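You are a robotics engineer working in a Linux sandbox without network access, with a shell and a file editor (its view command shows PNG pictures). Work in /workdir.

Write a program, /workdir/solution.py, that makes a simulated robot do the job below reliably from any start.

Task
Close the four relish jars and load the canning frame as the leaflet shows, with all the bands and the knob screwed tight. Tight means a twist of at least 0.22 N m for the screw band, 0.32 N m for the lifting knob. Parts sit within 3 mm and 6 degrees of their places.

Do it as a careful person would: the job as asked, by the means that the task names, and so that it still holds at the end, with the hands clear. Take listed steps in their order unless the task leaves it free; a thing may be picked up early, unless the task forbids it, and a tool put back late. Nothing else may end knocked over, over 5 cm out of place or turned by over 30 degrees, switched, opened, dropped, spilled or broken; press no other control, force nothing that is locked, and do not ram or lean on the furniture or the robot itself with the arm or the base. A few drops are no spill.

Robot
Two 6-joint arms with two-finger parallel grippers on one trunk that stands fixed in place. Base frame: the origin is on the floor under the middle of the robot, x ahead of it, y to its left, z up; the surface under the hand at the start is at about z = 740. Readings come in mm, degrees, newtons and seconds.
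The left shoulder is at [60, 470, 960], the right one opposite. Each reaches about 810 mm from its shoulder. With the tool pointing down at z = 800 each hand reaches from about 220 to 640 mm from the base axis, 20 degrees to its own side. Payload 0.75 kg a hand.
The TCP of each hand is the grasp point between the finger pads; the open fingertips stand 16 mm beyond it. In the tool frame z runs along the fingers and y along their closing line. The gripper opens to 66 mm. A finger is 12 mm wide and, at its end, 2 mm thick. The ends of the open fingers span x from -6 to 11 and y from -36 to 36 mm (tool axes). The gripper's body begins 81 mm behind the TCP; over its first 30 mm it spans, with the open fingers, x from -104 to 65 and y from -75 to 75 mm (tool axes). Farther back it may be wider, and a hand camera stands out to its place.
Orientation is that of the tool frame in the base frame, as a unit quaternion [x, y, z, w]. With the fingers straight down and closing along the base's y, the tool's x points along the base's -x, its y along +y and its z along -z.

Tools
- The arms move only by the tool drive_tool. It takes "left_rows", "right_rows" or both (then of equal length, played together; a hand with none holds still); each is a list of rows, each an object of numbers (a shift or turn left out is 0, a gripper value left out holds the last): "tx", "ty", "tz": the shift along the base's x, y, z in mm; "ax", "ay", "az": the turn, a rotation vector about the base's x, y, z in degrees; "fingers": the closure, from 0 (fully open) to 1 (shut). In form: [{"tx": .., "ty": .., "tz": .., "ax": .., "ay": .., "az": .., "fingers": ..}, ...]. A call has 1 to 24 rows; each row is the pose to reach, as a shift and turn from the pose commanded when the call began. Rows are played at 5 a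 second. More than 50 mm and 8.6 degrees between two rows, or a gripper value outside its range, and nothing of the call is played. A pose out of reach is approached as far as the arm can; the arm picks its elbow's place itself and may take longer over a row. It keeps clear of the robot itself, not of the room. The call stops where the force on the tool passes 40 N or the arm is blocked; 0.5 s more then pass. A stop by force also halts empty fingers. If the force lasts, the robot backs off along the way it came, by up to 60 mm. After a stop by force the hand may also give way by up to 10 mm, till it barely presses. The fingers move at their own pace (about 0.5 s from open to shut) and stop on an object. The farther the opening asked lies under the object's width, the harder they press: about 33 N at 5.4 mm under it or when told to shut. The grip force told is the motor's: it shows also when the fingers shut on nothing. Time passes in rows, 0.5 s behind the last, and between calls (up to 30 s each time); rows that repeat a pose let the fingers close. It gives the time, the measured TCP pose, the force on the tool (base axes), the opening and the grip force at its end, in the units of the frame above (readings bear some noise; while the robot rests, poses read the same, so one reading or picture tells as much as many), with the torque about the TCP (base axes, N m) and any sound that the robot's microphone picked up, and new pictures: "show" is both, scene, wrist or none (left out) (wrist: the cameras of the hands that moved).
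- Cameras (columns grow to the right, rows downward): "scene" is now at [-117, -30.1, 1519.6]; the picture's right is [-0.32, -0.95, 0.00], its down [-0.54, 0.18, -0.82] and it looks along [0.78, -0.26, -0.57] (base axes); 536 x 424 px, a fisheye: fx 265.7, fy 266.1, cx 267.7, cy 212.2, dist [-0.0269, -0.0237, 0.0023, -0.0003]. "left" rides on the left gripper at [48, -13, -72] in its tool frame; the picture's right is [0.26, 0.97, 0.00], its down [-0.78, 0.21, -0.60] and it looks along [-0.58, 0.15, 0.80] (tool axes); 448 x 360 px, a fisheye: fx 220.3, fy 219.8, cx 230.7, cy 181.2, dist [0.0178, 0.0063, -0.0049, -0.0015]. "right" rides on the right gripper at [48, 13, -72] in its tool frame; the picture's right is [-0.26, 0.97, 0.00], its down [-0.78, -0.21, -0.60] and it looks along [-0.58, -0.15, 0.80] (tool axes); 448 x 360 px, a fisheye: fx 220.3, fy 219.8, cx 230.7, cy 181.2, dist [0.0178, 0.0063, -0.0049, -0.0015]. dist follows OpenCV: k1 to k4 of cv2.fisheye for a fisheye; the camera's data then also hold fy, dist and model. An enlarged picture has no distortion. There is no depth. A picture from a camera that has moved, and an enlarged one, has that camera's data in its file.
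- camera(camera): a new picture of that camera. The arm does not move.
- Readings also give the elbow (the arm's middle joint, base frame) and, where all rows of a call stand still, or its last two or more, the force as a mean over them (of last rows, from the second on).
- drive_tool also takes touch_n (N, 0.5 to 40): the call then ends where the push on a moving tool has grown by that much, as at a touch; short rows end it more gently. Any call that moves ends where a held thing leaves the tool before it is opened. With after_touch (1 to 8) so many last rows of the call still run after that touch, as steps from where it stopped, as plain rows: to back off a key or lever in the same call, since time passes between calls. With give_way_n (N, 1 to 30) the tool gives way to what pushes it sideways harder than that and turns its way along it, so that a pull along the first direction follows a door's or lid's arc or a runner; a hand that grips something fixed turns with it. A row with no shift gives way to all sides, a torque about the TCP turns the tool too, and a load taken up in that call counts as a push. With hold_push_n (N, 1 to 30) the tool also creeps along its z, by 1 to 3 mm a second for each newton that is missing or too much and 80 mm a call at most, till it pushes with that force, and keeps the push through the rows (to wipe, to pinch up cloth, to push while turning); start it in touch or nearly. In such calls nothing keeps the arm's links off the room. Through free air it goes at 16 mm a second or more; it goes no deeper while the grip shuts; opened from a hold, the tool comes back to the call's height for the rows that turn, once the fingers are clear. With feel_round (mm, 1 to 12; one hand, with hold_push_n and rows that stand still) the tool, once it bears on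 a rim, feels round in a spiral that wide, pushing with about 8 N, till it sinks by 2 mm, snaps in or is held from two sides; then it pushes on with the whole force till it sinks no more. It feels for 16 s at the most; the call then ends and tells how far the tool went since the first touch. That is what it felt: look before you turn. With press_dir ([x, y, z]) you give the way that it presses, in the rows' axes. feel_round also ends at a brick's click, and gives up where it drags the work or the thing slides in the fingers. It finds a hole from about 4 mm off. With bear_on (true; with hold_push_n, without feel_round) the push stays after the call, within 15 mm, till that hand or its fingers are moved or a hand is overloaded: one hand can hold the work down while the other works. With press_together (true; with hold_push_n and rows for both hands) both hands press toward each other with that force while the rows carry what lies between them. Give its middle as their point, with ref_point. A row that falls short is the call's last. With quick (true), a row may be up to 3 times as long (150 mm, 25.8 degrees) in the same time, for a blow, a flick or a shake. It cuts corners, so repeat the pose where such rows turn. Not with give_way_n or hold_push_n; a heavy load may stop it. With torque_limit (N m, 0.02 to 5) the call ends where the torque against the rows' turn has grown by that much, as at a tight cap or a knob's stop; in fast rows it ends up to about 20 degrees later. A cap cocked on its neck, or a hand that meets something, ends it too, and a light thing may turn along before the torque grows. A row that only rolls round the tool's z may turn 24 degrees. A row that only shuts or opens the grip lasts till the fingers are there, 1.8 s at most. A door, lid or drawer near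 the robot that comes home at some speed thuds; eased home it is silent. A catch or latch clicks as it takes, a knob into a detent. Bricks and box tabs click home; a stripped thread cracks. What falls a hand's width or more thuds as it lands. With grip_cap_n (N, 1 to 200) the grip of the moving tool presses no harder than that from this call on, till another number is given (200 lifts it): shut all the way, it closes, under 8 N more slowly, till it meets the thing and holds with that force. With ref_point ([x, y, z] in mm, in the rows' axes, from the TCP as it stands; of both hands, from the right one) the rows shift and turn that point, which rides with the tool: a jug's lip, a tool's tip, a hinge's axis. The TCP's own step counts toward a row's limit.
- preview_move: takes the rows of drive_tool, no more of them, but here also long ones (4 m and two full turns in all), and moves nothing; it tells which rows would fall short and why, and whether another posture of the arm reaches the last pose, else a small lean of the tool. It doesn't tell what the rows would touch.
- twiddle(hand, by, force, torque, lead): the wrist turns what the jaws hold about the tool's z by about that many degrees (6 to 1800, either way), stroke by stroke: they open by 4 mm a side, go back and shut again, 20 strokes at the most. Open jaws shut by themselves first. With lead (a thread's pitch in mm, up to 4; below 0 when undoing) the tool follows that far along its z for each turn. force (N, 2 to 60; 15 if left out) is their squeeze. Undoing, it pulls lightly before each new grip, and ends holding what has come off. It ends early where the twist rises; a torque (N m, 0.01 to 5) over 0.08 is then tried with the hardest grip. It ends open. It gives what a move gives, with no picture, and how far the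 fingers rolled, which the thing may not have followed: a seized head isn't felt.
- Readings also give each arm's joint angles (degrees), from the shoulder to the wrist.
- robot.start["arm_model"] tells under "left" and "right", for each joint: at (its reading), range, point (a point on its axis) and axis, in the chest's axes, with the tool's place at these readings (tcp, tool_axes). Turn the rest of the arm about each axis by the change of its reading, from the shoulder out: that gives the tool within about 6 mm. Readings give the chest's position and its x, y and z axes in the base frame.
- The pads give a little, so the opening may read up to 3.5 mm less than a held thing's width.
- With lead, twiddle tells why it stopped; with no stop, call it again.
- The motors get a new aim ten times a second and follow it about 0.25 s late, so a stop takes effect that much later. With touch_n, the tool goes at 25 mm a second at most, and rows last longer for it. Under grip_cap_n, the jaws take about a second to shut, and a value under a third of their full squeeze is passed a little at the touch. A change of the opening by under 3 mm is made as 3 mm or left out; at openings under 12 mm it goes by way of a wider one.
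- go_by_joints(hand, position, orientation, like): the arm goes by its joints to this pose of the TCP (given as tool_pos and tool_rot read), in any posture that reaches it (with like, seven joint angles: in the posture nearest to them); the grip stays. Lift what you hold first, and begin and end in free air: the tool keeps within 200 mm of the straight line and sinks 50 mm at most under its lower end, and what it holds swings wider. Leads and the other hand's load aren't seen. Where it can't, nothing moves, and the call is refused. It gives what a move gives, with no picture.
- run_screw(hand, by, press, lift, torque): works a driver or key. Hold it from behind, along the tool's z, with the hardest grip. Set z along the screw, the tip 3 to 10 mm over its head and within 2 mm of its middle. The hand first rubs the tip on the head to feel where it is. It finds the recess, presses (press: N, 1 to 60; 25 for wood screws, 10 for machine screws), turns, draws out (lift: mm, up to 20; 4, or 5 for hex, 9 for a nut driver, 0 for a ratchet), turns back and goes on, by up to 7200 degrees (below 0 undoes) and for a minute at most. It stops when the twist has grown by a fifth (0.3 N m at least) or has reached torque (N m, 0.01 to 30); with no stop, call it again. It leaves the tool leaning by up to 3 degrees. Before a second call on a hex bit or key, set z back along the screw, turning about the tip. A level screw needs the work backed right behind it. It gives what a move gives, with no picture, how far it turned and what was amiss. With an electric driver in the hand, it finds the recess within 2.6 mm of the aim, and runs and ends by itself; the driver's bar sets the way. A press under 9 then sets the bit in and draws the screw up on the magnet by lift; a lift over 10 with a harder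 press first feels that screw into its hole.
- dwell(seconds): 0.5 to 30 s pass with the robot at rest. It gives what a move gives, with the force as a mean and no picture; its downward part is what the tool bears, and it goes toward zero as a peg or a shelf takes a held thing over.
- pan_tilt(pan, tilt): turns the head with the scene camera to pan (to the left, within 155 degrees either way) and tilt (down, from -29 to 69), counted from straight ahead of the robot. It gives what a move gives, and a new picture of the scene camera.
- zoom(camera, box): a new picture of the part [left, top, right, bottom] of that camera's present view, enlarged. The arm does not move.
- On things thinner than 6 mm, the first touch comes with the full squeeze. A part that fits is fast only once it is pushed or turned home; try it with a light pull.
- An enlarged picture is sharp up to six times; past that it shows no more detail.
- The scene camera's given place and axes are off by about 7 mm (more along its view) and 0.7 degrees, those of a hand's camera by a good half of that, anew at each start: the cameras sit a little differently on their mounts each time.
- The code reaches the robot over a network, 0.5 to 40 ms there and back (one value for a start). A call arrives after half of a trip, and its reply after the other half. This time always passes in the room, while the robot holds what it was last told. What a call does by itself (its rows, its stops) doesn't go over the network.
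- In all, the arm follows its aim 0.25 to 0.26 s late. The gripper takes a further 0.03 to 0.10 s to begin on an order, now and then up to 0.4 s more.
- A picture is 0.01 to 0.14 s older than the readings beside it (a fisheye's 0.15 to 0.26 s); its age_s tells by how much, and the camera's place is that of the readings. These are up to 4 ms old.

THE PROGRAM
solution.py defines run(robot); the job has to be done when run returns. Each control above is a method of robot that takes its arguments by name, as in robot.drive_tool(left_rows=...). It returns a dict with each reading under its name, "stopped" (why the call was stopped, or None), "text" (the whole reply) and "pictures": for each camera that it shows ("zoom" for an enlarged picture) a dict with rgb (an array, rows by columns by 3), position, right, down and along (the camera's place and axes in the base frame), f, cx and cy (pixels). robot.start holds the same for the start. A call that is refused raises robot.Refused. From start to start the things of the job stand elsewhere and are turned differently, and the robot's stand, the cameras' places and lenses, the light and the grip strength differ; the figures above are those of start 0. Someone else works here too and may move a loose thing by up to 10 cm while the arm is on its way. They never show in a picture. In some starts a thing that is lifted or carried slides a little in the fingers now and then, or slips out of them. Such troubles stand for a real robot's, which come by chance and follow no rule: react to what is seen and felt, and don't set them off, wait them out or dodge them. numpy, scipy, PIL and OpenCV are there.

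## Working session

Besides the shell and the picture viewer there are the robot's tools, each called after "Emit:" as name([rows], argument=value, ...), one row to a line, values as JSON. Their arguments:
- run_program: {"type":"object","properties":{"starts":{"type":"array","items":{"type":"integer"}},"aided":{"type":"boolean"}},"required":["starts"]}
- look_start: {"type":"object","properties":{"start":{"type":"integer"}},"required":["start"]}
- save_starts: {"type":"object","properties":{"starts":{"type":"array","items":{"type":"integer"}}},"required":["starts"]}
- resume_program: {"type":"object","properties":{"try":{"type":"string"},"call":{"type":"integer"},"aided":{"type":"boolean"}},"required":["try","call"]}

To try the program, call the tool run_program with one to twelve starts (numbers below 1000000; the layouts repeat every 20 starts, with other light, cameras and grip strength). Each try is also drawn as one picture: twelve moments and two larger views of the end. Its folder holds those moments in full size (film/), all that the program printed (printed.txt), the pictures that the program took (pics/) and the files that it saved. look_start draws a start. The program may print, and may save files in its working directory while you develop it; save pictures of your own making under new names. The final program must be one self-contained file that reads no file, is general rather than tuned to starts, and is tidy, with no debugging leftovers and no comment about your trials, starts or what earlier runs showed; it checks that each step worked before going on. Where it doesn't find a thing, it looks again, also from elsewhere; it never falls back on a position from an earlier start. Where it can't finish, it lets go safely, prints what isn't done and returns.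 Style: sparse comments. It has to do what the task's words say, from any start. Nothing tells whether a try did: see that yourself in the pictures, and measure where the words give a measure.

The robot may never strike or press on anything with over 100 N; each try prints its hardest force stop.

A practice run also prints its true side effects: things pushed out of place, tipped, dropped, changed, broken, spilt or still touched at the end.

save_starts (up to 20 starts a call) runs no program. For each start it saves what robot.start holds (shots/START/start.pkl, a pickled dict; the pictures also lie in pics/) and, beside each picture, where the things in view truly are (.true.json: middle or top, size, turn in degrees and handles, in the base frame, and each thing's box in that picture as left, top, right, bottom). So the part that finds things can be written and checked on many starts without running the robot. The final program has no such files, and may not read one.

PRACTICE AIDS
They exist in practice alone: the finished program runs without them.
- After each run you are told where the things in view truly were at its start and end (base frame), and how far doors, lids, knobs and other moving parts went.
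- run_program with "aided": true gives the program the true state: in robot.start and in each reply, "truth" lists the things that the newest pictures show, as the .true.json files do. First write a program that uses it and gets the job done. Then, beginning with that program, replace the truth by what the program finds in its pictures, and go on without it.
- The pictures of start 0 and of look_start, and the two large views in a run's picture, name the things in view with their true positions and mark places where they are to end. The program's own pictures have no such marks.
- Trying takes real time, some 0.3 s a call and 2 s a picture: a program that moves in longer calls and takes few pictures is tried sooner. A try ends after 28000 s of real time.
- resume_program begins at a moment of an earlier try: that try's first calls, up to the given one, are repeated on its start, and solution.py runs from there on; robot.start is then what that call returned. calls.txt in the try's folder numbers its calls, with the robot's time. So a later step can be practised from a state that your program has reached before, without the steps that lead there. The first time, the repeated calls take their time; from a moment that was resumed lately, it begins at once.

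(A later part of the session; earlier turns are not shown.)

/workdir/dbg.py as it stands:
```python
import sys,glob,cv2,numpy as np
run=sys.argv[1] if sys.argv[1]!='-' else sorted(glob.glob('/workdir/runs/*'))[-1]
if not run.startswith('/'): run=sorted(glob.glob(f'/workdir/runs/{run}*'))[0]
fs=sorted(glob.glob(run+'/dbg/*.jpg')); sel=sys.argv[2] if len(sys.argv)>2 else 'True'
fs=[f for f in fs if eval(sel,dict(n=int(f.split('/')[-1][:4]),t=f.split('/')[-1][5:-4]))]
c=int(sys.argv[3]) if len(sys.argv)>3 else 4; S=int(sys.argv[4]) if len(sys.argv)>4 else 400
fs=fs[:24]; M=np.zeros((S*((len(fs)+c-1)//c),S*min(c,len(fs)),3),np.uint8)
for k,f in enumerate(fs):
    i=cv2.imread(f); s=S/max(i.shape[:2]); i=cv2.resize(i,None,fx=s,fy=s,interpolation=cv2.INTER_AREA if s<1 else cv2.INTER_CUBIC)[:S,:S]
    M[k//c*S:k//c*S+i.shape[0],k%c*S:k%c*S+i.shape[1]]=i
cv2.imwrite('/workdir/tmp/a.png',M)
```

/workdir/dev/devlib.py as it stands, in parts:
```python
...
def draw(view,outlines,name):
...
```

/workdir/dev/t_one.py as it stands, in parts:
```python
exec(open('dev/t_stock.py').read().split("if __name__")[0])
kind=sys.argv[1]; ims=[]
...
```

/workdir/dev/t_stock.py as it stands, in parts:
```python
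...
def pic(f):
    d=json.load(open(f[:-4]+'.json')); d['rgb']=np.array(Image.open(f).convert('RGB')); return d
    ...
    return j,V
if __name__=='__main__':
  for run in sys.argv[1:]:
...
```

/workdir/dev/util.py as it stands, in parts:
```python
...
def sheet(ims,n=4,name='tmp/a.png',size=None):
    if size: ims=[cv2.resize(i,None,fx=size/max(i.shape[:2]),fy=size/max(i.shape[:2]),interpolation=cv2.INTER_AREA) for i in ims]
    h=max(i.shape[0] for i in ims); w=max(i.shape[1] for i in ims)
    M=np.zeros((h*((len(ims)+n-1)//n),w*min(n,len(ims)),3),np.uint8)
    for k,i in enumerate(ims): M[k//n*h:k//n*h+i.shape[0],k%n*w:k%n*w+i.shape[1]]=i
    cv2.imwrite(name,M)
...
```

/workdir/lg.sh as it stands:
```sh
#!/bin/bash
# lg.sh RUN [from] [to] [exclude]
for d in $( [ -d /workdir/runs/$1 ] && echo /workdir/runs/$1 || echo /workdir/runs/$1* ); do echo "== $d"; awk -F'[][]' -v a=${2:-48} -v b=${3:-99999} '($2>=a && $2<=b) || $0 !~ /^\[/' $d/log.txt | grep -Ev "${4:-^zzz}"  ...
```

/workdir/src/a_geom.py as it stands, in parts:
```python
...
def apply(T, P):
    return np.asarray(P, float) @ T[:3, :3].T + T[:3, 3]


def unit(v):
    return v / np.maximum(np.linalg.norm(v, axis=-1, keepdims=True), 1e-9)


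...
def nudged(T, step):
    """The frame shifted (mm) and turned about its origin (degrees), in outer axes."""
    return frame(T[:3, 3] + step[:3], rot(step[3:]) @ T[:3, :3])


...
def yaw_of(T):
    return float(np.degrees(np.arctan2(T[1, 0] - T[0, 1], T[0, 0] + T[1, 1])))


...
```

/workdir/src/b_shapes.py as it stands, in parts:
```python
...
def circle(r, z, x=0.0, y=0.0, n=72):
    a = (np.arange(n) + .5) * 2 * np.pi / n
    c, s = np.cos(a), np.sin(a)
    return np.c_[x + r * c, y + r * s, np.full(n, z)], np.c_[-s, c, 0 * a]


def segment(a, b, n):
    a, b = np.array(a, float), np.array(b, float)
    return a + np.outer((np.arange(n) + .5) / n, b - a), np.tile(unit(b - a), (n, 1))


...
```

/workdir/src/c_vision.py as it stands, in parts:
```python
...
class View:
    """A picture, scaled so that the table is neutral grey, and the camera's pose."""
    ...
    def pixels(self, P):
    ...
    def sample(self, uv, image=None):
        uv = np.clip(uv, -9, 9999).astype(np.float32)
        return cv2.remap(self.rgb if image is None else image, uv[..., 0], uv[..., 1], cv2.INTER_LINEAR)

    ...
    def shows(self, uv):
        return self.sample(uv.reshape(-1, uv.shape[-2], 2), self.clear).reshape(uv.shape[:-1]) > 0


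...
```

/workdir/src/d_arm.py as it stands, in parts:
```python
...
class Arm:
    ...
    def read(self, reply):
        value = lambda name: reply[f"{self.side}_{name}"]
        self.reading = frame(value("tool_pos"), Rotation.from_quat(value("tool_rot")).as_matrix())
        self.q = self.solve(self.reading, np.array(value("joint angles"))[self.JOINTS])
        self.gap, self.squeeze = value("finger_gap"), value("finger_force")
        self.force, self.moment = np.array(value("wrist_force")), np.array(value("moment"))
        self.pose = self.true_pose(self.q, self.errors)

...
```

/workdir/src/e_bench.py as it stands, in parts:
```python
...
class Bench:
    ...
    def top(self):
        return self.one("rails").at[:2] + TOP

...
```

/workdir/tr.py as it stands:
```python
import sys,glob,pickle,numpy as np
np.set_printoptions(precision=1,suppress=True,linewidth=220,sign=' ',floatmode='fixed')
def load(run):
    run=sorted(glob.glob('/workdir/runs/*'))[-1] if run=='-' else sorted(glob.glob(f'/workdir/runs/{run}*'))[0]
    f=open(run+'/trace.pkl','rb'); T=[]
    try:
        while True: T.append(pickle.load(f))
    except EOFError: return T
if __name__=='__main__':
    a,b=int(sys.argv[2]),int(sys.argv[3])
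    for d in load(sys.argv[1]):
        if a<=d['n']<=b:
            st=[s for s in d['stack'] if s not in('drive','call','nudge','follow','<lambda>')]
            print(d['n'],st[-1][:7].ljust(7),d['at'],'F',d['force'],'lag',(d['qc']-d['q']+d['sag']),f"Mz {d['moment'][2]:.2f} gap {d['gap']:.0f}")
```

View /workdir/tmp/a.png

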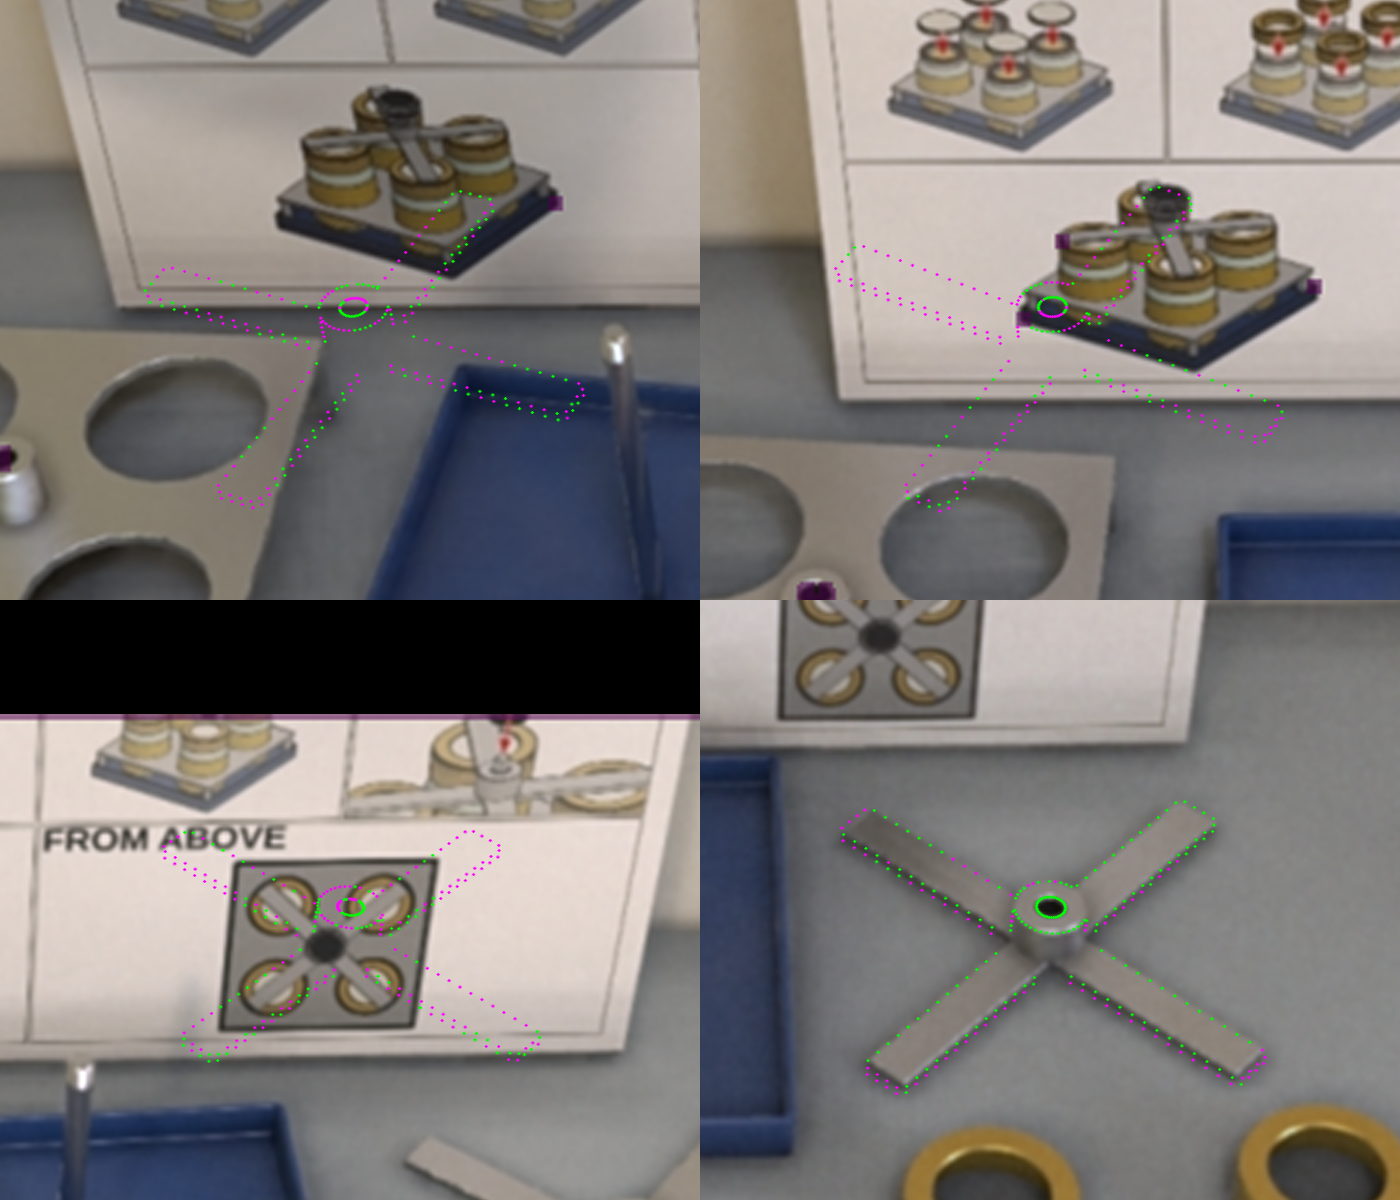

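```bash
cd /workdir; X='LEAF|JUDGE|^\[[0-9]+\] (jar|ring|lid|band|cross|knob|rails|base|plate) \[|CHECK|table'; ./lg.sh 063_start1 50 260 "$X" | head -90;  ./lg.sh 063_start8 55 130 "$X" | head -50
```

```text
== /workdir/runs/063_start1
[60] stock [1, 4, 4, 1, 4, 1, 4, 1]
[61] drag [577.9 -64.1 740. ] [-20. 20. 0.] right G(45,25,0,0) [array([-20., 20., 0.])]
[64] m base 0.55 [-1.1 -0.3 2.2 -0.5] err [5.5 -1.6 2.2] yaw -0.4
[66] m base 0.55 [0.2 0.2 1.2 -0.1] err [5.5 -1.6 1.2] yaw -0.5
[72] at grasp base G(45,25,0,0) [-0.9 -0.8 -0.8] [1.1 1.2 0.7]
[74] dragged [6. -6.8 -0.5] [-1.6 -5. 0.6]
[75] dragged [0.8 -2.2 -0.6] [0.9 -3.4 0. ]
[79] m base 0.57 [-1.2 -0.5 2.2 -0. ] err [6.2 -2.3 2.2] yaw 0.5
[79] fetch plate [613.6 145.3 740. ] left True G(30,45,180,0)
[84] m plate 0.97 [0.5 -0.1 -1.9 0.4] err [5.8 4.3 -1.9] yaw 0.7
[86] m plate 0.93 [0.9 -0.1 1.1 0.1] err [6.6 4.2 1.1] yaw 0.8
[93] at grasp plate G(30,45,180,0) [-0.3 0.7 -1.4] [-6.3 5.6 3.9]
[96] grip plate 0.74 [0.1 -1.4 2.4 -0.2] err [7. 3.7 1.9] tilt 1/0 yaw 0.4 [-22.4 1. 35.3]
[97] TEXT clock: 183.6
left_tool_pos: [551.4, 19.3, 923.7]
left_tool_rot: [0.869, -0.327, 0.351, 0.119]
left_wrist_force: [-5.3, 4.5, -1.2]
left_moment: [0.0, -0.01, -0.02]
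left_finger_gap: 19.4
left_finger_for
[97] TROUBLE a pose is out of reach ['place_plate', 'bring', 'travel', 'follow', 'drive', 'drive']
[103] set down plate [2.1 -0.7 2.5] [-7. 5.2 6.7]
[113] stock [1, 4, 4, 1, 4, 1, 4, 1]
[113] fetch plate [586.7 175.6 740. ] left True G(45,40,180,0)
[116] m plate 0.99 [0.1 0.7 1.2 0.2] err [6.6 4.2 1.2] yaw 0.0
[118] m plate 0.92 [-0.4 0.1 1.1 -0.1] err [6.3 4.3 1.1] yaw -0.0
[123] at grasp plate G(45,40,180,0) [0.2 -0.3 0.2] [-4.6 3.7 0.9]
[126] grip plate 0.70 [1. -0.8 2.7 0.4] err [6.7 3.8 1.6] tilt 1/1 yaw 0.4 [-20.1 1.3 39.2]
[129] m base 0.95 [0. -0. -1.7 -0.2] err [7.4 3.9 -1.7] yaw 0.4 | held 0.70 [1. -0.3 -0.6] err [6.2 1.8 1.2] tilt 0/1 yaw -0.1
[131] m base 0.96 [-0.6 -1. 0.2 -0.1] err [6.7 3. 0.2] yaw 0.3 | held 0.69 [-0. -0.2 -0.4] err [6.2 2.6 0.2] tilt 0/1 yaw 0.4
[138] peck plate [0. 0.] [-0.5 -0.1 74.3] [1. -2.4 0.1]
[146] home plate [1.7 -0.7 -0.1] [-9.4 9.1 5.5]
[152] m plate 0.97 [-0.5 0. 0.8 -0.6] err [5.6 2.3 0.8] yaw 0.3
[152] sits plate [-1.2 1. 0.7] [0.1 -0. ]
[152] plate yaw 0.3
[152] drag [557.8 -39.6 740. ] [30. 200. 0.] left G(-45,40,0,0) [array([30., 200., 0.])]
[155] m base 0.91 [-0.3 0.3 -0.6 0.1] err [6.5 3.7 -0.6] yaw 0.0
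[157] m base 0.79 [-0.1 0.8 -1.4 -0. ] err [6.2 4.6 -1.4] yaw 0.0
[163] at grasp base G(-45,40,0,0) [-0.7 -0.4 -0.3] [-1.6 3.4 1.4]
[166] dragged [-5.1 -7.4 -0.7] [3.4 -4.9 -3.3]
[167] dragged [-1.3 -0.9 -0.6] [0.5 -2.1 -1.8]
[171] m base 0.84 [-0.7 1.4 2.8 -2.6] err [7.3 2.8 2.8] yaw 0.5
[171] fetch jar [468.7 255. 740. ] left True G(-30,0,0,0)
[173] m jar 0.89 [-0.2 0.2 0.4 -1.6] err [7.6 3.1 -0.1]
[175] m jar 0.90 [-0.1 0. 0.3 -2.9] err [7.5 3.1 -0.2]
[181] at grasp jar G(-30,0,0,0) [0. -0.2 -0.1] [0.9 -0.4 1.5]
[184] grip jar 0.89 [0.4 0.3 1.6 0.1] err [7.5 3.6 1.2] tilt 1/1 [2.9 0.5 58.3]
[186] m base 0.96 [-0.1 0.7 1.7 -0.2] err [7.2 3.2 1.7] yaw 0.3 | held 0.83 [-0.1 0.2 0.4] err [5.9 3.9 1.2]
[188] m base 0.83 [-0.4 0.3 0.4 0.3] err [6.7 3.7 0.4] yaw 0.6 | held 0.78 [-0.6 -0.7 -1.6] err [6.3 3.7 -0.3] tilt 1/0
[199] peck jar [0. 0.] [-0.8 0.1 15.5] [-0.5 -0.4 -0.4]
[203] home jar [2.6 -0.7 -0.1] [1. -0.4 7.5]
[207] m jar 0.84 [-0.9 0.5 1. -0.9] err [6.4 3.7 0.4] tilt 1/0
[207] sits jar [1.7 -0.7 -0.9] [0.4 -0.4]
[207] fetch jar [563.5 291.5 740. ] left True G(-15,10,0,0)
[209] m jar 0.10 [1.6 -1. -0.8 0. ] 
[209] TROUBLE the jar is not where it was ['place_jar', 'fetch', 'take', 'close_on', '<lambda>', 'look']
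[216] stock [1, 4, 4, 1, 4, 1, 4, 1]
[216] fetch jar [564.1 383. 740. ] left True G(-15,10,0,0)
[219] m jar 0.94 [-0.5 -0.2 0.9 0. ] err [6.7 3.7 0.4]
[221] m jar 0.90 [-0.4 0.3 1.8 0.3] err [6.4 4. 1.3]
[226] at grasp jar G(-15,10,0,0) [-0.8 -0.3 -0.6] [0.2 -1.5 2.3]
[229] grip jar 0.76 [0.1 0.2 2.5 0. ] err [7.1 4.1 1.5] tilt 1/1 [10.1 0. 56.3]
[231] m base 0.89 [0.4 -0. 0.2 -0.2] err [6.7 4.1 0.2] yaw 0.4 | held 0.77 [-0.2 0.2 -0.2] err [6.5 3.6 0.7] tilt 1/1
[233] m base 0.87 [0.3 0.3 -0. -0. ] err [7.2 4.3 -0. ] yaw 0.4 | held 0.84 [-0.1 -0.2 -0.3] err [6. 3.5 0.8]
[240] peck jar [0. 0.] [-1.2 -0.6 15.3] [2.1 -1.8 0. ]
[244] home jar [1.6 -0.4 0.9] [-1.3 1.3 5. ]
[249] m jar 0.89 [-0.5 0.9 1.2 -0. ] err [6.4 3.3 0.7]
[249] sits jar [-0.8 1.6 -0.3] [0.2 -0.3]
[249] fetch jar [564.1 383. 740. ] left True G(105,25,180,0)
[251] m jar 0.01 [0. -0.6 -0. 0. ] 
[251] TROUBLE the jar is not where it was ['place_jar', 'fetch', 'take', 'close_on', '<lambda>', 'look']
== /workdir/runs/063_start8
[60] stock [1, 4, 4, 1, 4, 1, 4, 0]
[61] drag [593.8 -63.3 740. ] [-40. 20. 0.] right G(30,30,0,0) [array([-40., 20., 0.])]
[64] m base 0.52 [-1.9 0.3 1.8 -0.1] err [0.9 2.7 1.8] yaw 0.7
[66] m base 0.57 [-0.4 -0.1 1.4 -0.2] err [0.3 2.6 1.4] yaw 0.6
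[72] at grasp base G(30,30,0,0) [-0.7 -0.5 -1.8] [-1. -0.8 0.9]
[74] dragged [5.9 -6.6 -0.6] [7.4 3.5 0.1]
[75] dragged [1.7 -2.2 -0.5] [5.5 1.6 1.1]
[79] m base 0.54 [-0.8 0.6 1.7 -1.3] err [0.6 3.1 1.7] yaw 0.2
[79] fetch plate [575.6 160.6 740. ] left True G(45,40,180,0)
[84] m plate 0.99 [0.2 0.1 1.1 0.2] err [-0.3 6.8 1.1] yaw 0.5
[86] m plate 0.87 [-0. 0.3 1.5 -0. ] err [-0.3 7. 1.5] yaw 0.5
[92] at grasp plate G(45,40,180,0) [0. 0.2 0.2] [-6.3 6.6 2.1]
[95] grip plate 0.74 [0.2 -0.5 3.6 -0. ] err [-0.6 7.5 3.2] tilt 1/0 yaw 0.3 [-20.1 0.4 38. ]
[96] TEXT clock: 193.5
left_tool_pos: [486.0, 72.4, 933.9]
left_tool_rot: [0.888, -0.279, 0.328, 0.158]
left_wrist_force: [2.9, -4.1, -1.3]
left_moment: [-0.02, 0.19, 0.11]
left_finger_gap: 19.4
left_finger_for
[96] TROUBLE a pose is out of reach ['place_plate', 'bring', 'travel', 'follow', 'drive', 'drive']
[102] set down plate [2.3 -0.7 2.8] [-1.4 1.2 4.7]
[111] stock [1, 4, 4, 1, 4, 1, 4, 0]
[111] drag [557.4 -41.8 740. ] [0. 40. 0.] right G(30,30,180,0) [array([0., 40., 0.])]
[115] m base 0.83 [0. 1.9 -1.2 0. ] err [0.3 2.9 -1.2] tilt 1/0 yaw 0.5
[117] m base 0.73 [0.6 -0.6 -0.6 -0.6] err [0.5 2.7 -0.6] yaw -0.1
[123] at grasp base G(30,30,180,0) [-0.2 -0.2 -0.2] [1.7 1.2 1.8]
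[125] dragged [3.1 -5.6 -0.5] [-6.5 -11. 0.2]
[126] dragged [-0.9 -0. -0.4] [0.1 -0.8 -4. ]
[130] m base 0.75 [-0.3 -0.7 -1. 0.6] err [-1.1 2.7 -1. ] yaw 0.4
[130] fetch plate [546.5 196.4 740. ] left True G(-30,30,0,0)
```

```bash
cd /workdir; python - <<'E'
from tr import *
for r,n in(('063_start1',97),('063_start8',96)):
    for d in load(r):
        if n-1<=d['n']<=n: print(d['n'],d['raw'],d['qc'],d['text'])
import pickle
s=pickle.load(open('shots/1/start.pkl','rb')); print(s['arm_model']['left']['range'])
E
grep -E "^ *(97|98) " runs/063_start1/calls.txt | cut -c1-600; grep -o "out of reach[^\"]*" -r runs/063_start1/calls.txt | head; grep -n "G\['pending'\]=" dev/devlib.py | cut -c200-
```

```text
97 [  43.3   40.6   65.1   -5.2   30.9 -174.7] [  43.3   40.6   65.0   -5.3   31.0 -174.5] clock: 183.6
left_tool_pos: [551.4, 19.3, 923.7]
left_tool_rot: [0.869, -0.327, 0.351, 0.119]
left_wrist_force: [-5.3, 4.5, -1.2]
left_moment: [0.0, -0.01, -0.02]
left_finger_gap: 19.4
left_finger_for
96 [  42.9   24.0   91.5    0.6   21.6 -172.5] [  43.0   24.0   91.6    0.3   21.7 -172.1] clock: 193.5
left_tool_pos: [486.0, 72.4, 933.9]
left_tool_rot: [0.888, -0.279, 0.328, 0.158]
left_wrist_force: [2.9, -4.1, -1.3]
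left_moment: [-0.02, 0.19, 0.11]
left_finger_gap: 19.4
left_finger_for
[[-175.0, 175.0], [-104.0, 70.0], [0.0, 0.0], [2.0, 178.0], [-175.0, 175.0], [-105.0, 126.0], [-175.0, 175.0]]
97 183.6 s drive_tool
98 184.3 s go_by_joints
=s.force,moment=s.moment,gap=s.gap,squeeze=s.squeeze,sense=s.sense,held=s.held and s.held.kind,sag=s.sag(s.pose),text=rep['text'][:200] if rep['stopped'] or 'out of reach' in rep['text'] else ''))
```

```bash
cd /workdir; X='LEAF|JUDGE|^\[[0-9]+\] (jar|ring|lid|band|cross|knob|rails|base|plate) \[|CHECK|table|dragged|left_|at grasp'; ./lg.sh 063_start8 130 260 "$X" | head -40; for n in 3 14 15 18; do ./lg.sh 063_start$n 60 260 "$X|stock" | grep -E "==|TROUBLE|fetch|held|peck|home|drag" | head -24; done
```

```text
== /workdir/runs/063_start8
[130] m base 0.75 [-0.3 -0.7 -1. 0.6] err [-1.1 2.7 -1. ] yaw 0.4
[130] fetch plate [546.5 196.4 740. ] left True G(-30,30,0,0)
[136] m plate 0.86 [0.1 -0.2 0.3 0.2] err [-0.5 7.3 0.3] yaw 0.8
[138] m plate 0.80 [0.2 0.4 0.6 -0. ] err [-0.2 7.7 0.6] yaw 0.8
[150] grip plate 0.70 [0.4 1.2 1.3 0.1] err [-0.7 8.1 1.8] yaw 0.3 [21. 1.4 42.5]
[152] m base 0.42 [0. 1. 0.8 0.3] err [0.8 7.7 0.8] yaw 0.7 | held 0.62 [-0.5 -0.7 0.4] err [1.3 8.2 2.2] tilt 1/0 yaw 0.6
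[154] m base 0.35 [-1. 0.3 0.8 0.1] err [-0.1 7.9 0.8] yaw 0.8 | held 0.67 [-0.2 0.1 -0.4] err [1.4 8.4 1.4] tilt 1/0 yaw 1.1
[154] TROUBLE the base is not where it was ['place_plate', 'bring', 'sight_frame', 'look_at_frame', 'look']
[159] set down plate [2.1 -1.5 2.2] [-0.7 3.7 7.7]
[169] stock [1, 4, 4, 1, 4, 1, 4, 0]
[169] fetch plate [542.9 198.2 740. ] left True G(60,30,0,0)
[172] m plate 0.88 [0.3 0.3 0.7 0.3] err [-2. 7.4 0.7] yaw 1.3
[174] m plate 0.81 [0.2 -0.3 1.2 0.3] err [-1.8 7.2 1.2] yaw 1.5
[182] grip plate 0.61 [0.3 -0.2 1.7 -0. ] err [-0.6 6.1 2.1] tilt 1/1 yaw 0.9 [20.7 -0.2 43.7]
[184] m base 0.45 [0.5 1.3 1.2 0.1] err [1.8 7.1 1.2] yaw 0.8 | held 0.67 [-0.2 0.9 0.2] err [1.3 7.4 1.7] tilt 3/1 yaw 1.2
[186] m base 0.39 [-0.7 -0.3 1.1 0.8] err [0.8 6.7 1.1] yaw 1.6 | held 0.75 [-0.1 0.4 -0.5] err [1.6 7.9 1.6] tilt 1/2 yaw 0.7
[186] TROUBLE the base is not where it was ['place_plate', 'bring', 'sight_frame', 'look_at_frame', 'look']
== /workdir/runs/063_start3
[60] drag [616.8 34.1 740. ] [-20. 20. 0.] left G(-45,40,0,0) [array([-20., 20., 0.])]
[82] fetch plate [606.1 249.4 740. ] left True G(-45,30,0,0)
[96] m base 0.46 [-0.9 0.6 -0.3 -0.5] err [-1.2 9. -0.3] yaw 0.1 | held 0.63 [0.6 -0.4 0.1] err [1. 8.3 1.3] tilt 1/1 yaw 1.1
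[98] m base 0.41 [0. -0. 0.4 0.1] err [-0.9 8.9 0.4] yaw 0.3 | held 0.69 [0.3 -0.1 -0.2] err [1.5 8.2 0.7] tilt 1/0 yaw 1.1
[107] peck plate [0. 0.] [-0.1 0.2 70.9] [2.8 -1. 0.1]
[111] home plate [1.2 -1.3 12.5] [-1.7 2.4 7.3]
[113] home plate [3.4 -3.3 12.5] [2.5 -0.3 13.7]
[117] home plate [5. -3.4 12.8] [-0.2 2.3 10.6]
[120] home plate [5.2 -2.6 12.6] [3.4 -2.8 9.3]
[122] home plate [3.3 -1.6 12.7] [-2. 2.5 8.6]
[124] home plate [4. -2.8 12.7] [0.6 -0.4 15.2]
[128] TROUBLE the plate does not go down ['place_plate', 'push_home']
[143] fetch plate [565.2 228.3 740. ] left True G(-30,30,0,0)
[159] m base 0.49 [-0.4 0.7 0.4 -0.1] err [-0.8 7.8 0.4] yaw 0.7 | held 0.68 [-0.4 -0.9 0.5] err [0.7 8.1 1.7] tilt 1/0 yaw 0.7
[161] m base 0.36 [-0.2 1.3 0.5 -0.2] err [-1.3 9.1 0.5] yaw 0.5 | held 0.67 [0. 0.1 0. ] err [1. 8.4 1.7] tilt 1/1 yaw 0.7
[161] TROUBLE the base is not where it was ['place_plate', 'bring', 'sight_frame', 'look_at_frame', 'look']
[175] fetch plate [581. 267.5 740. ] left True G(15,30,0,0)
[191] m base 0.42 [0.3 0.5 0.3 -0.2] err [-1.5 8.6 0.3] yaw 0.6 | held 0.67 [0.2 -0.1 -0.5] err [1. 8.4 1.3] tilt 1/1 yaw 0.9
[193] m base 0.42 [-0. 0.4 0.9 -0.1] err [-1.5 8.9 0.9] yaw 0.5 | held 0.65 [0.4 -0.2 -0.2] err [1. 8.7 0.4] yaw 0.5
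[196] peck plate [0. 0.] [-0. -0.8 86. ] [2.7 -3.1 6. ]
[204] peck plate [2.8 0. ] [6. -1.9 86.3] [7.5 -6. 10.4]
[209] peck plate [1.4 2.4] [3.5 1.3 85.8] [2.7 -2.7 9.2]
[215] peck plate [-1.4 2.4] [0.4 0.4 85.9] [3.9 -4.1 8. ]
== /workdir/runs/063_start14
[72] fetch plate [496.1 122.9 740. ] left True G(-60,25,0,0)
[89] m base 0.29 [-1.7 4. 0.2 0.9] err [5.6 0.8 0.2] yaw -0.3 | held 0.67 [-1.3 -0.6 0.9] err [5.2 0.5 2.1] yaw -0.3
[89] TROUBLE the base is not where it was ['place_plate', 'bring', 'sight_frame', 'look_at_frame', 'look']
[103] fetch plate [465.6 121.3 740. ] left True G(-60,25,0,0)
[108] TROUBLE the plate is not where it was ['place_plate', 'fetch', 'take', 'close_on', '<lambda>', 'look']
[115] fetch plate [526.9 139.4 740. ] left True G(-45,25,0,0)
[130] m base 0.35 [0.6 0.2 -1.4 -0.1] err [5.3 0.8 -1.4] yaw -0.8 | held 0.67 [-0.7 -0.5 0.7] err [5.1 0.6 1.5] tilt 1/0 yaw -0.7
[130] TROUBLE the base is not where it was ['place_plate', 'bring', 'sight_frame', 'look_at_frame', 'look']
== /workdir/runs/063_start15
[61] drag [615.7 42.1 740. ] [-60. 10. 0.] left G(-45,40,0,0) [array([-60., 10., 0.])]
[80] fetch plate [616.1 238.7 740. ] left True G(-45,20,0,0)
[93] TROUBLE the plate can't be placed as it is held ['place_plate', 'bring']
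[108] fetch plate [584.5 278.6 740. ] left True G(-45,25,0,0)
[125] m base 0.35 [0.3 2.3 0.2 -0.2] err [3.7 4.8 0.2] yaw -0.1 | held 0.59 [-0.2 0.4 0.4] err [3.7 4.4 1.9] tilt 1/1 yaw -0.2
[125] TROUBLE the base is not where it was ['place_plate', 'bring', 'sight_frame', 'look_at_frame', 'look']
[141] fetch plate [603. 224.4 740. ] left True G(-30,25,0,0)
[158] m base 0.36 [1.1 1.7 0.2 -0.1] err [4.6 4. 0.2] yaw -0.1 | held 0.62 [0.1 -0.5 0.1] err [3.9 4. 1.8] tilt 1/1 yaw 0.5
[158] TROUBLE the base is not where it was ['place_plate', 'bring', 'sight_frame', 'look_at_frame', 'look']
== /workdir/runs/063_start18
[61] drag [590.2 -28.4 740. ] [-40. 20. 0.] right G(45,35,0,0) [array([-40., 20., 0.])]
[82] fetch plate [570.6 200.2 740. ] left True G(-105,35,180,0)
[98] TROUBLE the plate can't be placed as it is held ['place_plate', 'bring']
[113] drag [553.3 -6.6 740. ] [-10. 20. 0.] right G(30,30,180,0) [array([-10., 20., 0.])]
[134] fetch plate [548.9 216.7 740. ] left True G(-30,25,0,0)
[152] m base 0.35 [1.6 -0.1 -0.6 0.2] err [-7.2 7.9 -0.6] yaw 0.4 | held 0.64 [-0.4 -0.3 -0.1] err [-5.4 8.2 1.5] tilt 1/0 yaw 0.4
[152] TROUBLE the base is not where it was ['place_plate', 'bring', 'sight_frame', 'look_at_frame', 'look']
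[167] fetch plate [537.4 212.1 740. ] left True G(-45,25,0,0)
[184] m base 0.28 [0.2 0.6 0.3 0.2] err [-7.3 8.3 0.3] yaw 0.4 | held 0.59 [-0.7 -0.8 0.2] err [-6.6 8.5 1.8] tilt 1/1 yaw -0.0
[184] TROUBLE the base is not where it was ['place_plate', 'bring', 'sight_frame', 'look_at_frame', 'look']
```

```bash
cd /workdir; python dbg.py 063_start3 "n in (94,95,96,98,191,193) or t=='grip_plate' and n<100" 3 448; ls runs/063_start3/dbg | head -20
```

```text
0063_measure_base.jpg
0065_measure_base.jpg
0082_measure_base.jpg
0084_measure_plate.jpg
0086_measure_plate.jpg
0094_grip_plate.jpg
0096_measure_base.jpg
0098_measure_base.jpg
0146_measure_plate.jpg
0148_measure_plate.jpg
0157_grip_plate.jpg
0159_measure_base.jpg
0161_measure_base.jpg
0178_measure_plate.jpg
0180_measure_plate.jpg
0189_grip_plate.jpg
0191_measure_base.jpg
0193_measure_base.jpg
```

View /workdir/tmp/a.png

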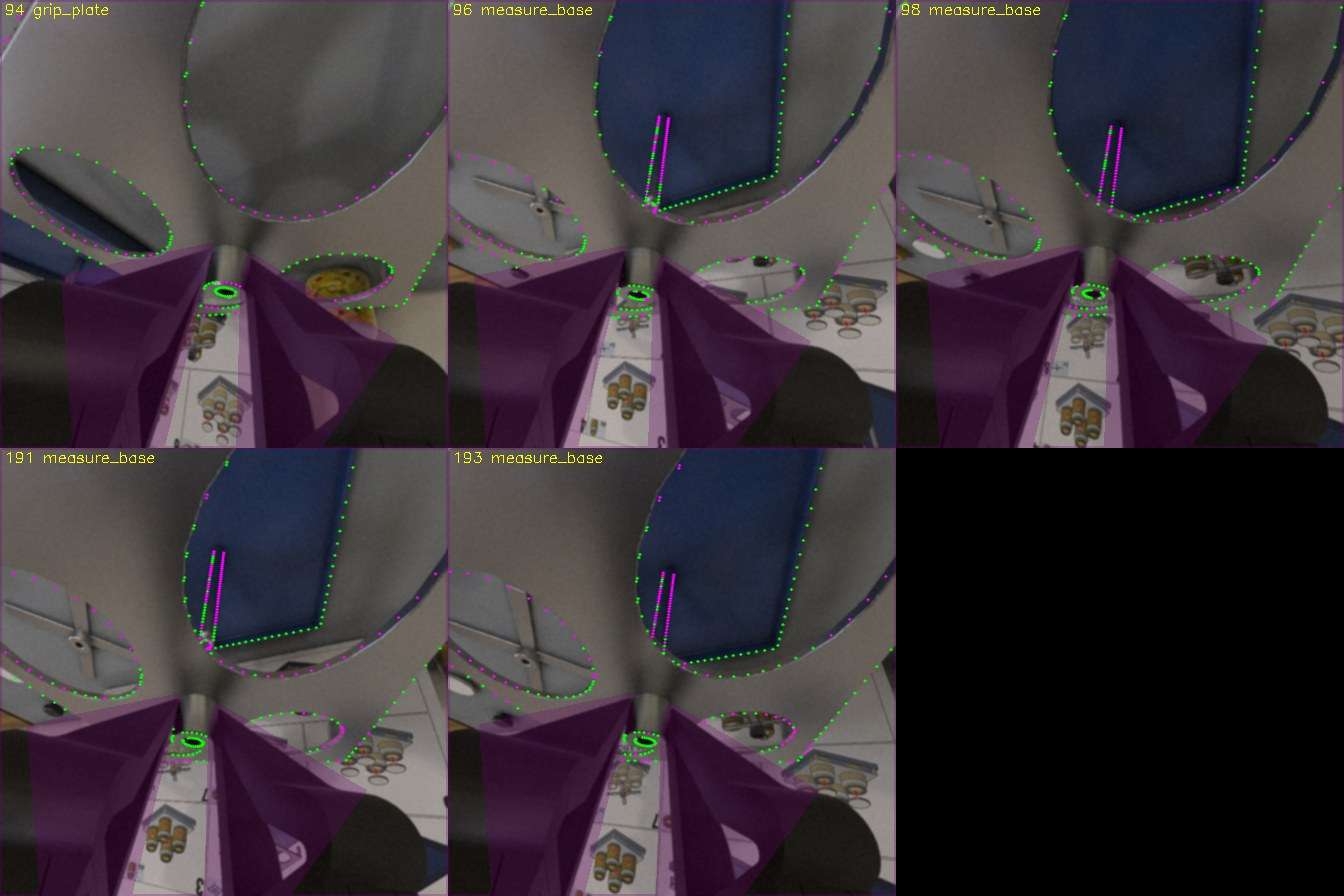

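```bash
cd /workdir; ls runs/063_start3/pics | sed -n 60,90p | tr '\n' ' '; python - <<'E'
import cv2,numpy as np
a=cv2.imread('runs/063_start3/pics/097_zoom.png'); b=cv2.imread('runs/063_start3/pics/087_zoom.png')
print(a.shape,b.shape)
f=lambda i:cv2.resize(np.clip(i*1.7,0,255).astype(np.uint8),(800,800),interpolation=cv2.INTER_CUBIC)
cv2.imwrite('tmp/a.png',np.hstack([f(a),f(b)]))
E
```

```text
073_zoom.png 074_zoom.json 074_zoom.png 078_zoom.json 078_zoom.png 080_zoom.json 080_zoom.png 099_zoom.json 099_zoom.png 101_zoom.json 101_zoom.png 103_zoom.json 103_zoom.png 112_zoom.json 112_zoom.png 114_zoom.json 114_zoom.png 117_zoom.json 117_zoom.png 164_zoom.json 164_zoom.png 165_zoom.json 165_zoom.png 166_zoom.json 166_zoom.png 167_zoom.json 167_zoom.png 171_zoom.json 171_zoom.png 173_zoom.json 173_zoom.png [ WARN:0@0.008] global loadsave.cpp:275 findDecoder imread_('runs/063_start3/pics/097_zoom.png'): can't open/read file: check file path/integrity
[ WARN:0@0.008] global loadsave.cpp:275 findDecoder imread_('runs/063_start3/pics/087_zoom.png'): can't open/read file: check file path/integrity
Traceback (most recent call last):
  File "<stdin>", line 3, in <module>
AttributeError: 'NoneType' object has no attribute 'shape'
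```

```bash
cd /workdir; python - <<'E'
import cv2,numpy as np
a=cv2.imread('runs/063_start3/pics/114_zoom.png'); b=cv2.imread('runs/063_start3/pics/103_zoom.png')
print(a.shape,b.shape)
f=lambda i:cv2.resize(np.clip(i*1.7,0,255).astype(np.uint8),(800,800),interpolation=cv2.INTER_CUBIC)
cv2.imwrite('tmp/a.png',np.hstack([f(a),f(b)]))
E
cat dev/dims.py
```

```text
(448, 448, 3) (448, 448, 3)
def mk(name,d):
    g=type('D',(),d)
    if name=='ring': return Shape(24,4,[(RED,(g.ri,g.ro,0,g.h))],[circle(r,z) for r in(g.ri,g.ro) for z in(g.c,g.h-g.c)])
    if name=='lid': return Shape(24,12,[(WHITE,[(0,0),(16,0),(16,g.z0),(g.r,g.z0),(g.r,g.z1),(g.r-.7,12),(0,12)])],[circle(g.r,g.z0),circle(g.r,g.z1)],[(g.r,g.z0,g.z1,2)])
    if name=='band': return Shape(28,19,[(GOLD,[(24,0),(g.r,0),(g.r,g.z1),(g.r-.5,19),(g.ri,19),(g.ri,g.zi),(24,g.zi)]),(SHADE,(0,23.8,0,.5))],[circle(g.r,g.z0),circle(g.r,g.z1),circle(g.ri,g.z2),circle(g.ri,g.zi)],[(g.r,0,g.z1,8)])
    if name=='jar': return Shape(29,75,[(GLASS,[(0,0),(g.r,0),(g.r,g.zs),(g.rn,g.zn),(g.rn,g.zt),(g.rl,g.zt),(g.rl,75),(g.ri,75),(g.ri,50),(0,50)]),
        (YELLOW,(g.r-1,g.r,g.z0,g.zl)),(SHADE,(g.ri,g.ri+.6,g.zf,74.4)),(YELLOW,(0,g.ri+.7,40,g.zf))],
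        [circle(g.r,g.z0),circle(g.r,g.zl),circle(g.r,g.zs),circle(g.rn,g.zt),circle(g.ri,g.zm),circle(g.rf,g.zf),circle(g.rl,g.zm)],[(g.r,g.z0+2,g.zl,14),(g.rn,g.zn,g.zt,3)])
    if name=='knob': return Shape(20,30,[(BLACK,[(0,0),(g.rs,0),(g.rs,g.z0),(g.r,g.z0),(g.r,g.z1),(g.rt,g.h),(0,g.h)])],[circle(g.rs,0,n=40),circle(g.r,g.z0),circle(g.r,g.z1),circle(g.rt,g.h)],[(g.r,g.z0,g.z1,5),(g.rs,0,g.z0,4)])
    if name=='base':
        sol=lambda x,y,z: BLUE*((np.maximum(abs(x),y)<g.a)&(z>0)&(z<g.h)&((z<4)|(np.maximum(abs(x),y)>g.a-3)))
        return Shape(121,118,[(METAL,(0,g.r,4,g.zt))],fourfold([segment((g.a,-g.a,z),(g.a,g.a,z),24) for z in(g.z0,g.h)]+[segment((g.a,g.a,0),(g.a,g.a,g.h),3)])+[circle(g.r,g.zt,n=16)],[(g.r,10,g.zt-10,24)],sol)
    if name=='plate':
        sol=lambda x,y,z: METAL*((np.maximum(abs(x),y)<g.a)&(z>g.h-g.t)&(z<g.h)&(np.hypot(abs(x)-g.p,y-g.p)>g.rh)&(np.hypot(x,y)>g.rb))
        return Shape(115,50,[(METAL,(g.rb,g.r,g.h,g.H)),(SHADE,(0,g.rb,g.h,g.H-2))],fourfold([segment((g.a,-g.a,z),(g.a,g.a,z),24) for z in(g.h-g.t,g.h)]+[circle(g.rh,z,g.p,g.p,36) for z in (g.h-g.t,g.h)])+[circle(g.rb,g.H-.3,n=30),circle(g.r,g.H-.3,n=30)],[(g.r,g.h,g.H,6)],sol)
    if name=='cross':
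        sol=lambda x,y,z: METAL*((np.maximum(abs(x),y)<g.l)&(np.minimum(abs(x),y)<g.w)&(z>0)&(z<g.t)&(np.hypot(x,y)>g.rb))
        return Shape(90,18,[(METAL,(g.rb,g.r,0,g.H)),(SHADE,(0,g.rb,0,g.H-2))],fourfold([segment((14,s*g.w,z),(g.l,s*g.w,z),14) for z in(0,g.t) for s in(-1,1)]+[segment((g.l,-g.w,z),(g.l,g.w,z),4) for z in(0,g.t)])+[circle(g.rb,g.H-.3,n=30),circle(g.r,g.H-.3,n=30)],[(g.r,g.t,g.H,6)],sol)
    if name=='finger':
        h=g.gap/2; zb=-20.
        tip=np.array([(g.x0,h+g.y0,16),(g.x1,h+g.y0,16),(g.x1,h+g.y1,16),(g.x0,h+g.y1,16)]); bs=np.array([(g.xa,h+g.ya,zb),(g.xb,h+g.ya,zb),(g.xc,h+g.yb,zb),(g.xa,h+g.yb,zb)])
        cur=[]
        for m in ((1,1,1),(1,-1,1)):
            for i in range(4): cur+=[segment(tip[i]*m,bs[i]*m,20),segment(tip[i]*m,tip[(i+1)%4]*m,6 if i%2==0 else 1)]
        def sol(x,y,z):
            t=(16-z)/(16-zb); l=lambda a,b:a+(b-a)*t
            yy=(y-h-l(g.y0,g.ya))/(l(g.y1,g.yb)-l(g.y0,g.ya)+1e-9)
            return BLACK*((t>0)&(t<1.6)&(yy>0)&(yy<1)&(x>l(g.x0,g.xa))&(x<l(g.x1,g.xb+(g.xc-g.xb)*yy)))
        return Shape(80,1,[],cur,(),sol)
DIM=dict(finger=dict(gap=66,x0=-2,x1=8,y0=0,y1=2,xa=-17,xb=17,xc=17,ya=1,yb=13),ring=dict(ri=20,ro=23.5,h=4,c=.2),lid=dict(r=23.5,z0=7,z1=11.3),band=dict(r=27,ri=18,z0=0,z1=18.5,z2=18.7,zi=16),
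 jar=dict(r=28,zs=55,rn=23.5,zn=65,zt=72,rl=19.3,ri=17,z0=3,zl=52,zf=62,zm=74.5,rf=17.5),knob=dict(rs=9,z0=10,r=17,z1=21,rt=14,h=24),
 base=dict(a=85,h=14,z0=0,r=4.2,zt=117),plate=dict(a=81,h=30,t=2,p=42,rh=29.5,rb=4.7,r=9.5,H=50),cross=dict(l=84,w=7,t=2.5,rb=4.8,r=11.5,H=18))
```

View /workdir/tmp/a.png

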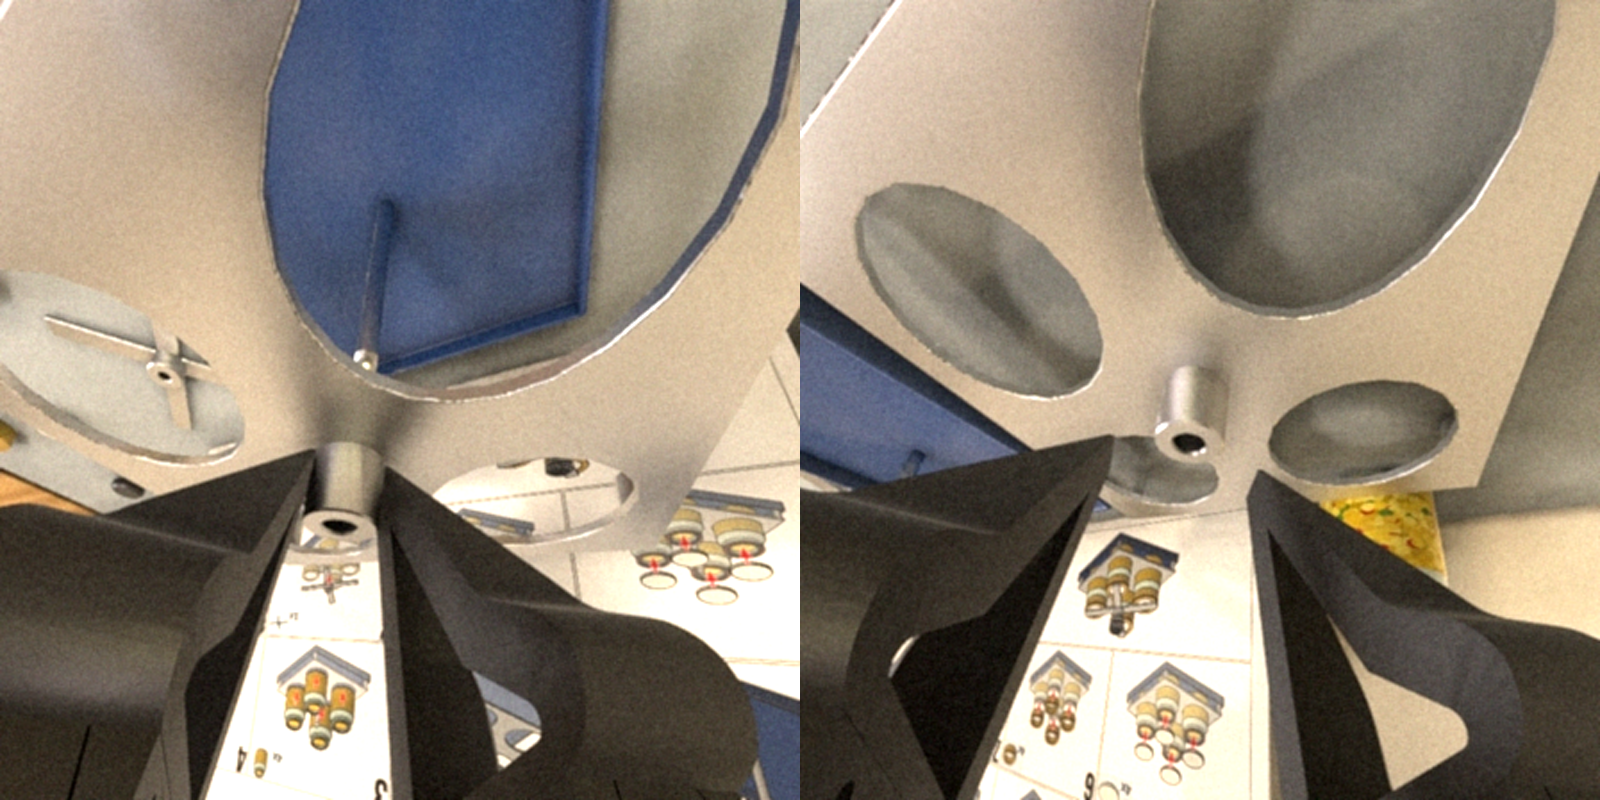

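```bash
cd /workdir; cat > dev/t_leaf.py <<'E'
exec(open('dev/t_stock.py').read().split("if __name__")[0])
ims=[]
for run in sys.argv[1:]:
    j,V=load('runs/'+run); ck=pickle.load(open(f'runs/{run}/ck/begun.pkl','rb'))
    rails=[p for p in ck['parts'] if p['kind']=='rails'][0]['pose']; e=ck['head']['errors']
    fs=sorted(glob.glob(f'runs/{run}/pics/*.png')); sc=View(pic([f for f in fs if 'scene' in f][1]),j.head.grey); sc.pose=nudged(sc.pose,e)
    for v in V: v.pose=nudged(v.pose,e)
    def corners(x): 
        f,y0,y1,lean,h=x; top=(f+h*np.sin(np.radians(lean)),h*np.cos(np.radians(lean)))
        return np.array([(f,y1,0),(f,y0,0),(top[0],y0,top[1]),(top[0],y1,top[1])])
    def edges(x):
        C=apply(rails,corners(x)); return [segment(C[k],C[(k+1)%4],30)[0] for k in range(4)],C.mean(0)
    def score(x):
        E,m=edges(x); s=0
        for v,w in [(sc,2.2)]+[(v,1.0) for v in V[1:3]]:
            for P in E:
                d=unit(np.cross(np.cross(P[-1]-P[0],m-P[0]),P[-1]-P[0])); a,b=v.pixels(P+w*d)[None],v.pixels(P-w*d)[None]
                s+=np.sum(np.tanh((v.sample(a).mean(2)-v.sample(b).mean(2))*3)*v.shows(a)*v.shows(b))
        return s
    x=np.array([296,-296,124,12,300.])
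    for it in range(4):
        for k,r in enumerate((16,25,25,8,30)):
            c=x[k]+np.linspace(-r,r,65)/(1+it); x[k]=max(c,key=lambda u:score(np.r_[x[:k],u,x[k+1:]]))
    print(run,x,round(score(x)),rails[:2,3],round(yaw_of(rails),2))
    im=draw(sc,[],2)
    for P in edges(x)[0]:
        for p in sc.pixels(P): cv2.circle(im,(int(p[0]*2+.5),int(p[1]*2+.5)),1,(0,0,255),-1)
    ims.append(im[100:500,300:900])
sheet(ims[:4],2)
E
python dev/t_leaf.py 063_start{1,3,5,8,14,18}
```

```text
063_start1 [ 301.08 -289.03   97.05    9.25  300.47] 101 [431.8   -4.99] 0.17
063_start3 [ 298.62 -280.96  122.11   10.35  297.97] 66 [425.08 143.48] 0.56
063_start5 [ 297.79 -291.7   135.2     9.21  277.27] 108 [429.66 201.1 ] -0.07
063_start8 [ 299.25 -270.15  157.98   10.23  300.08] 84 [425.59   0.92] 0.52
063_start14 [ 296.92 -294.5   133.18    8.44  301.09] 147 [329.65  -1.24] -0.24
063_start18 [ 296.33 -283.83  144.51    8.71  303.67] 114 [417.07  55.48] 0.4
```

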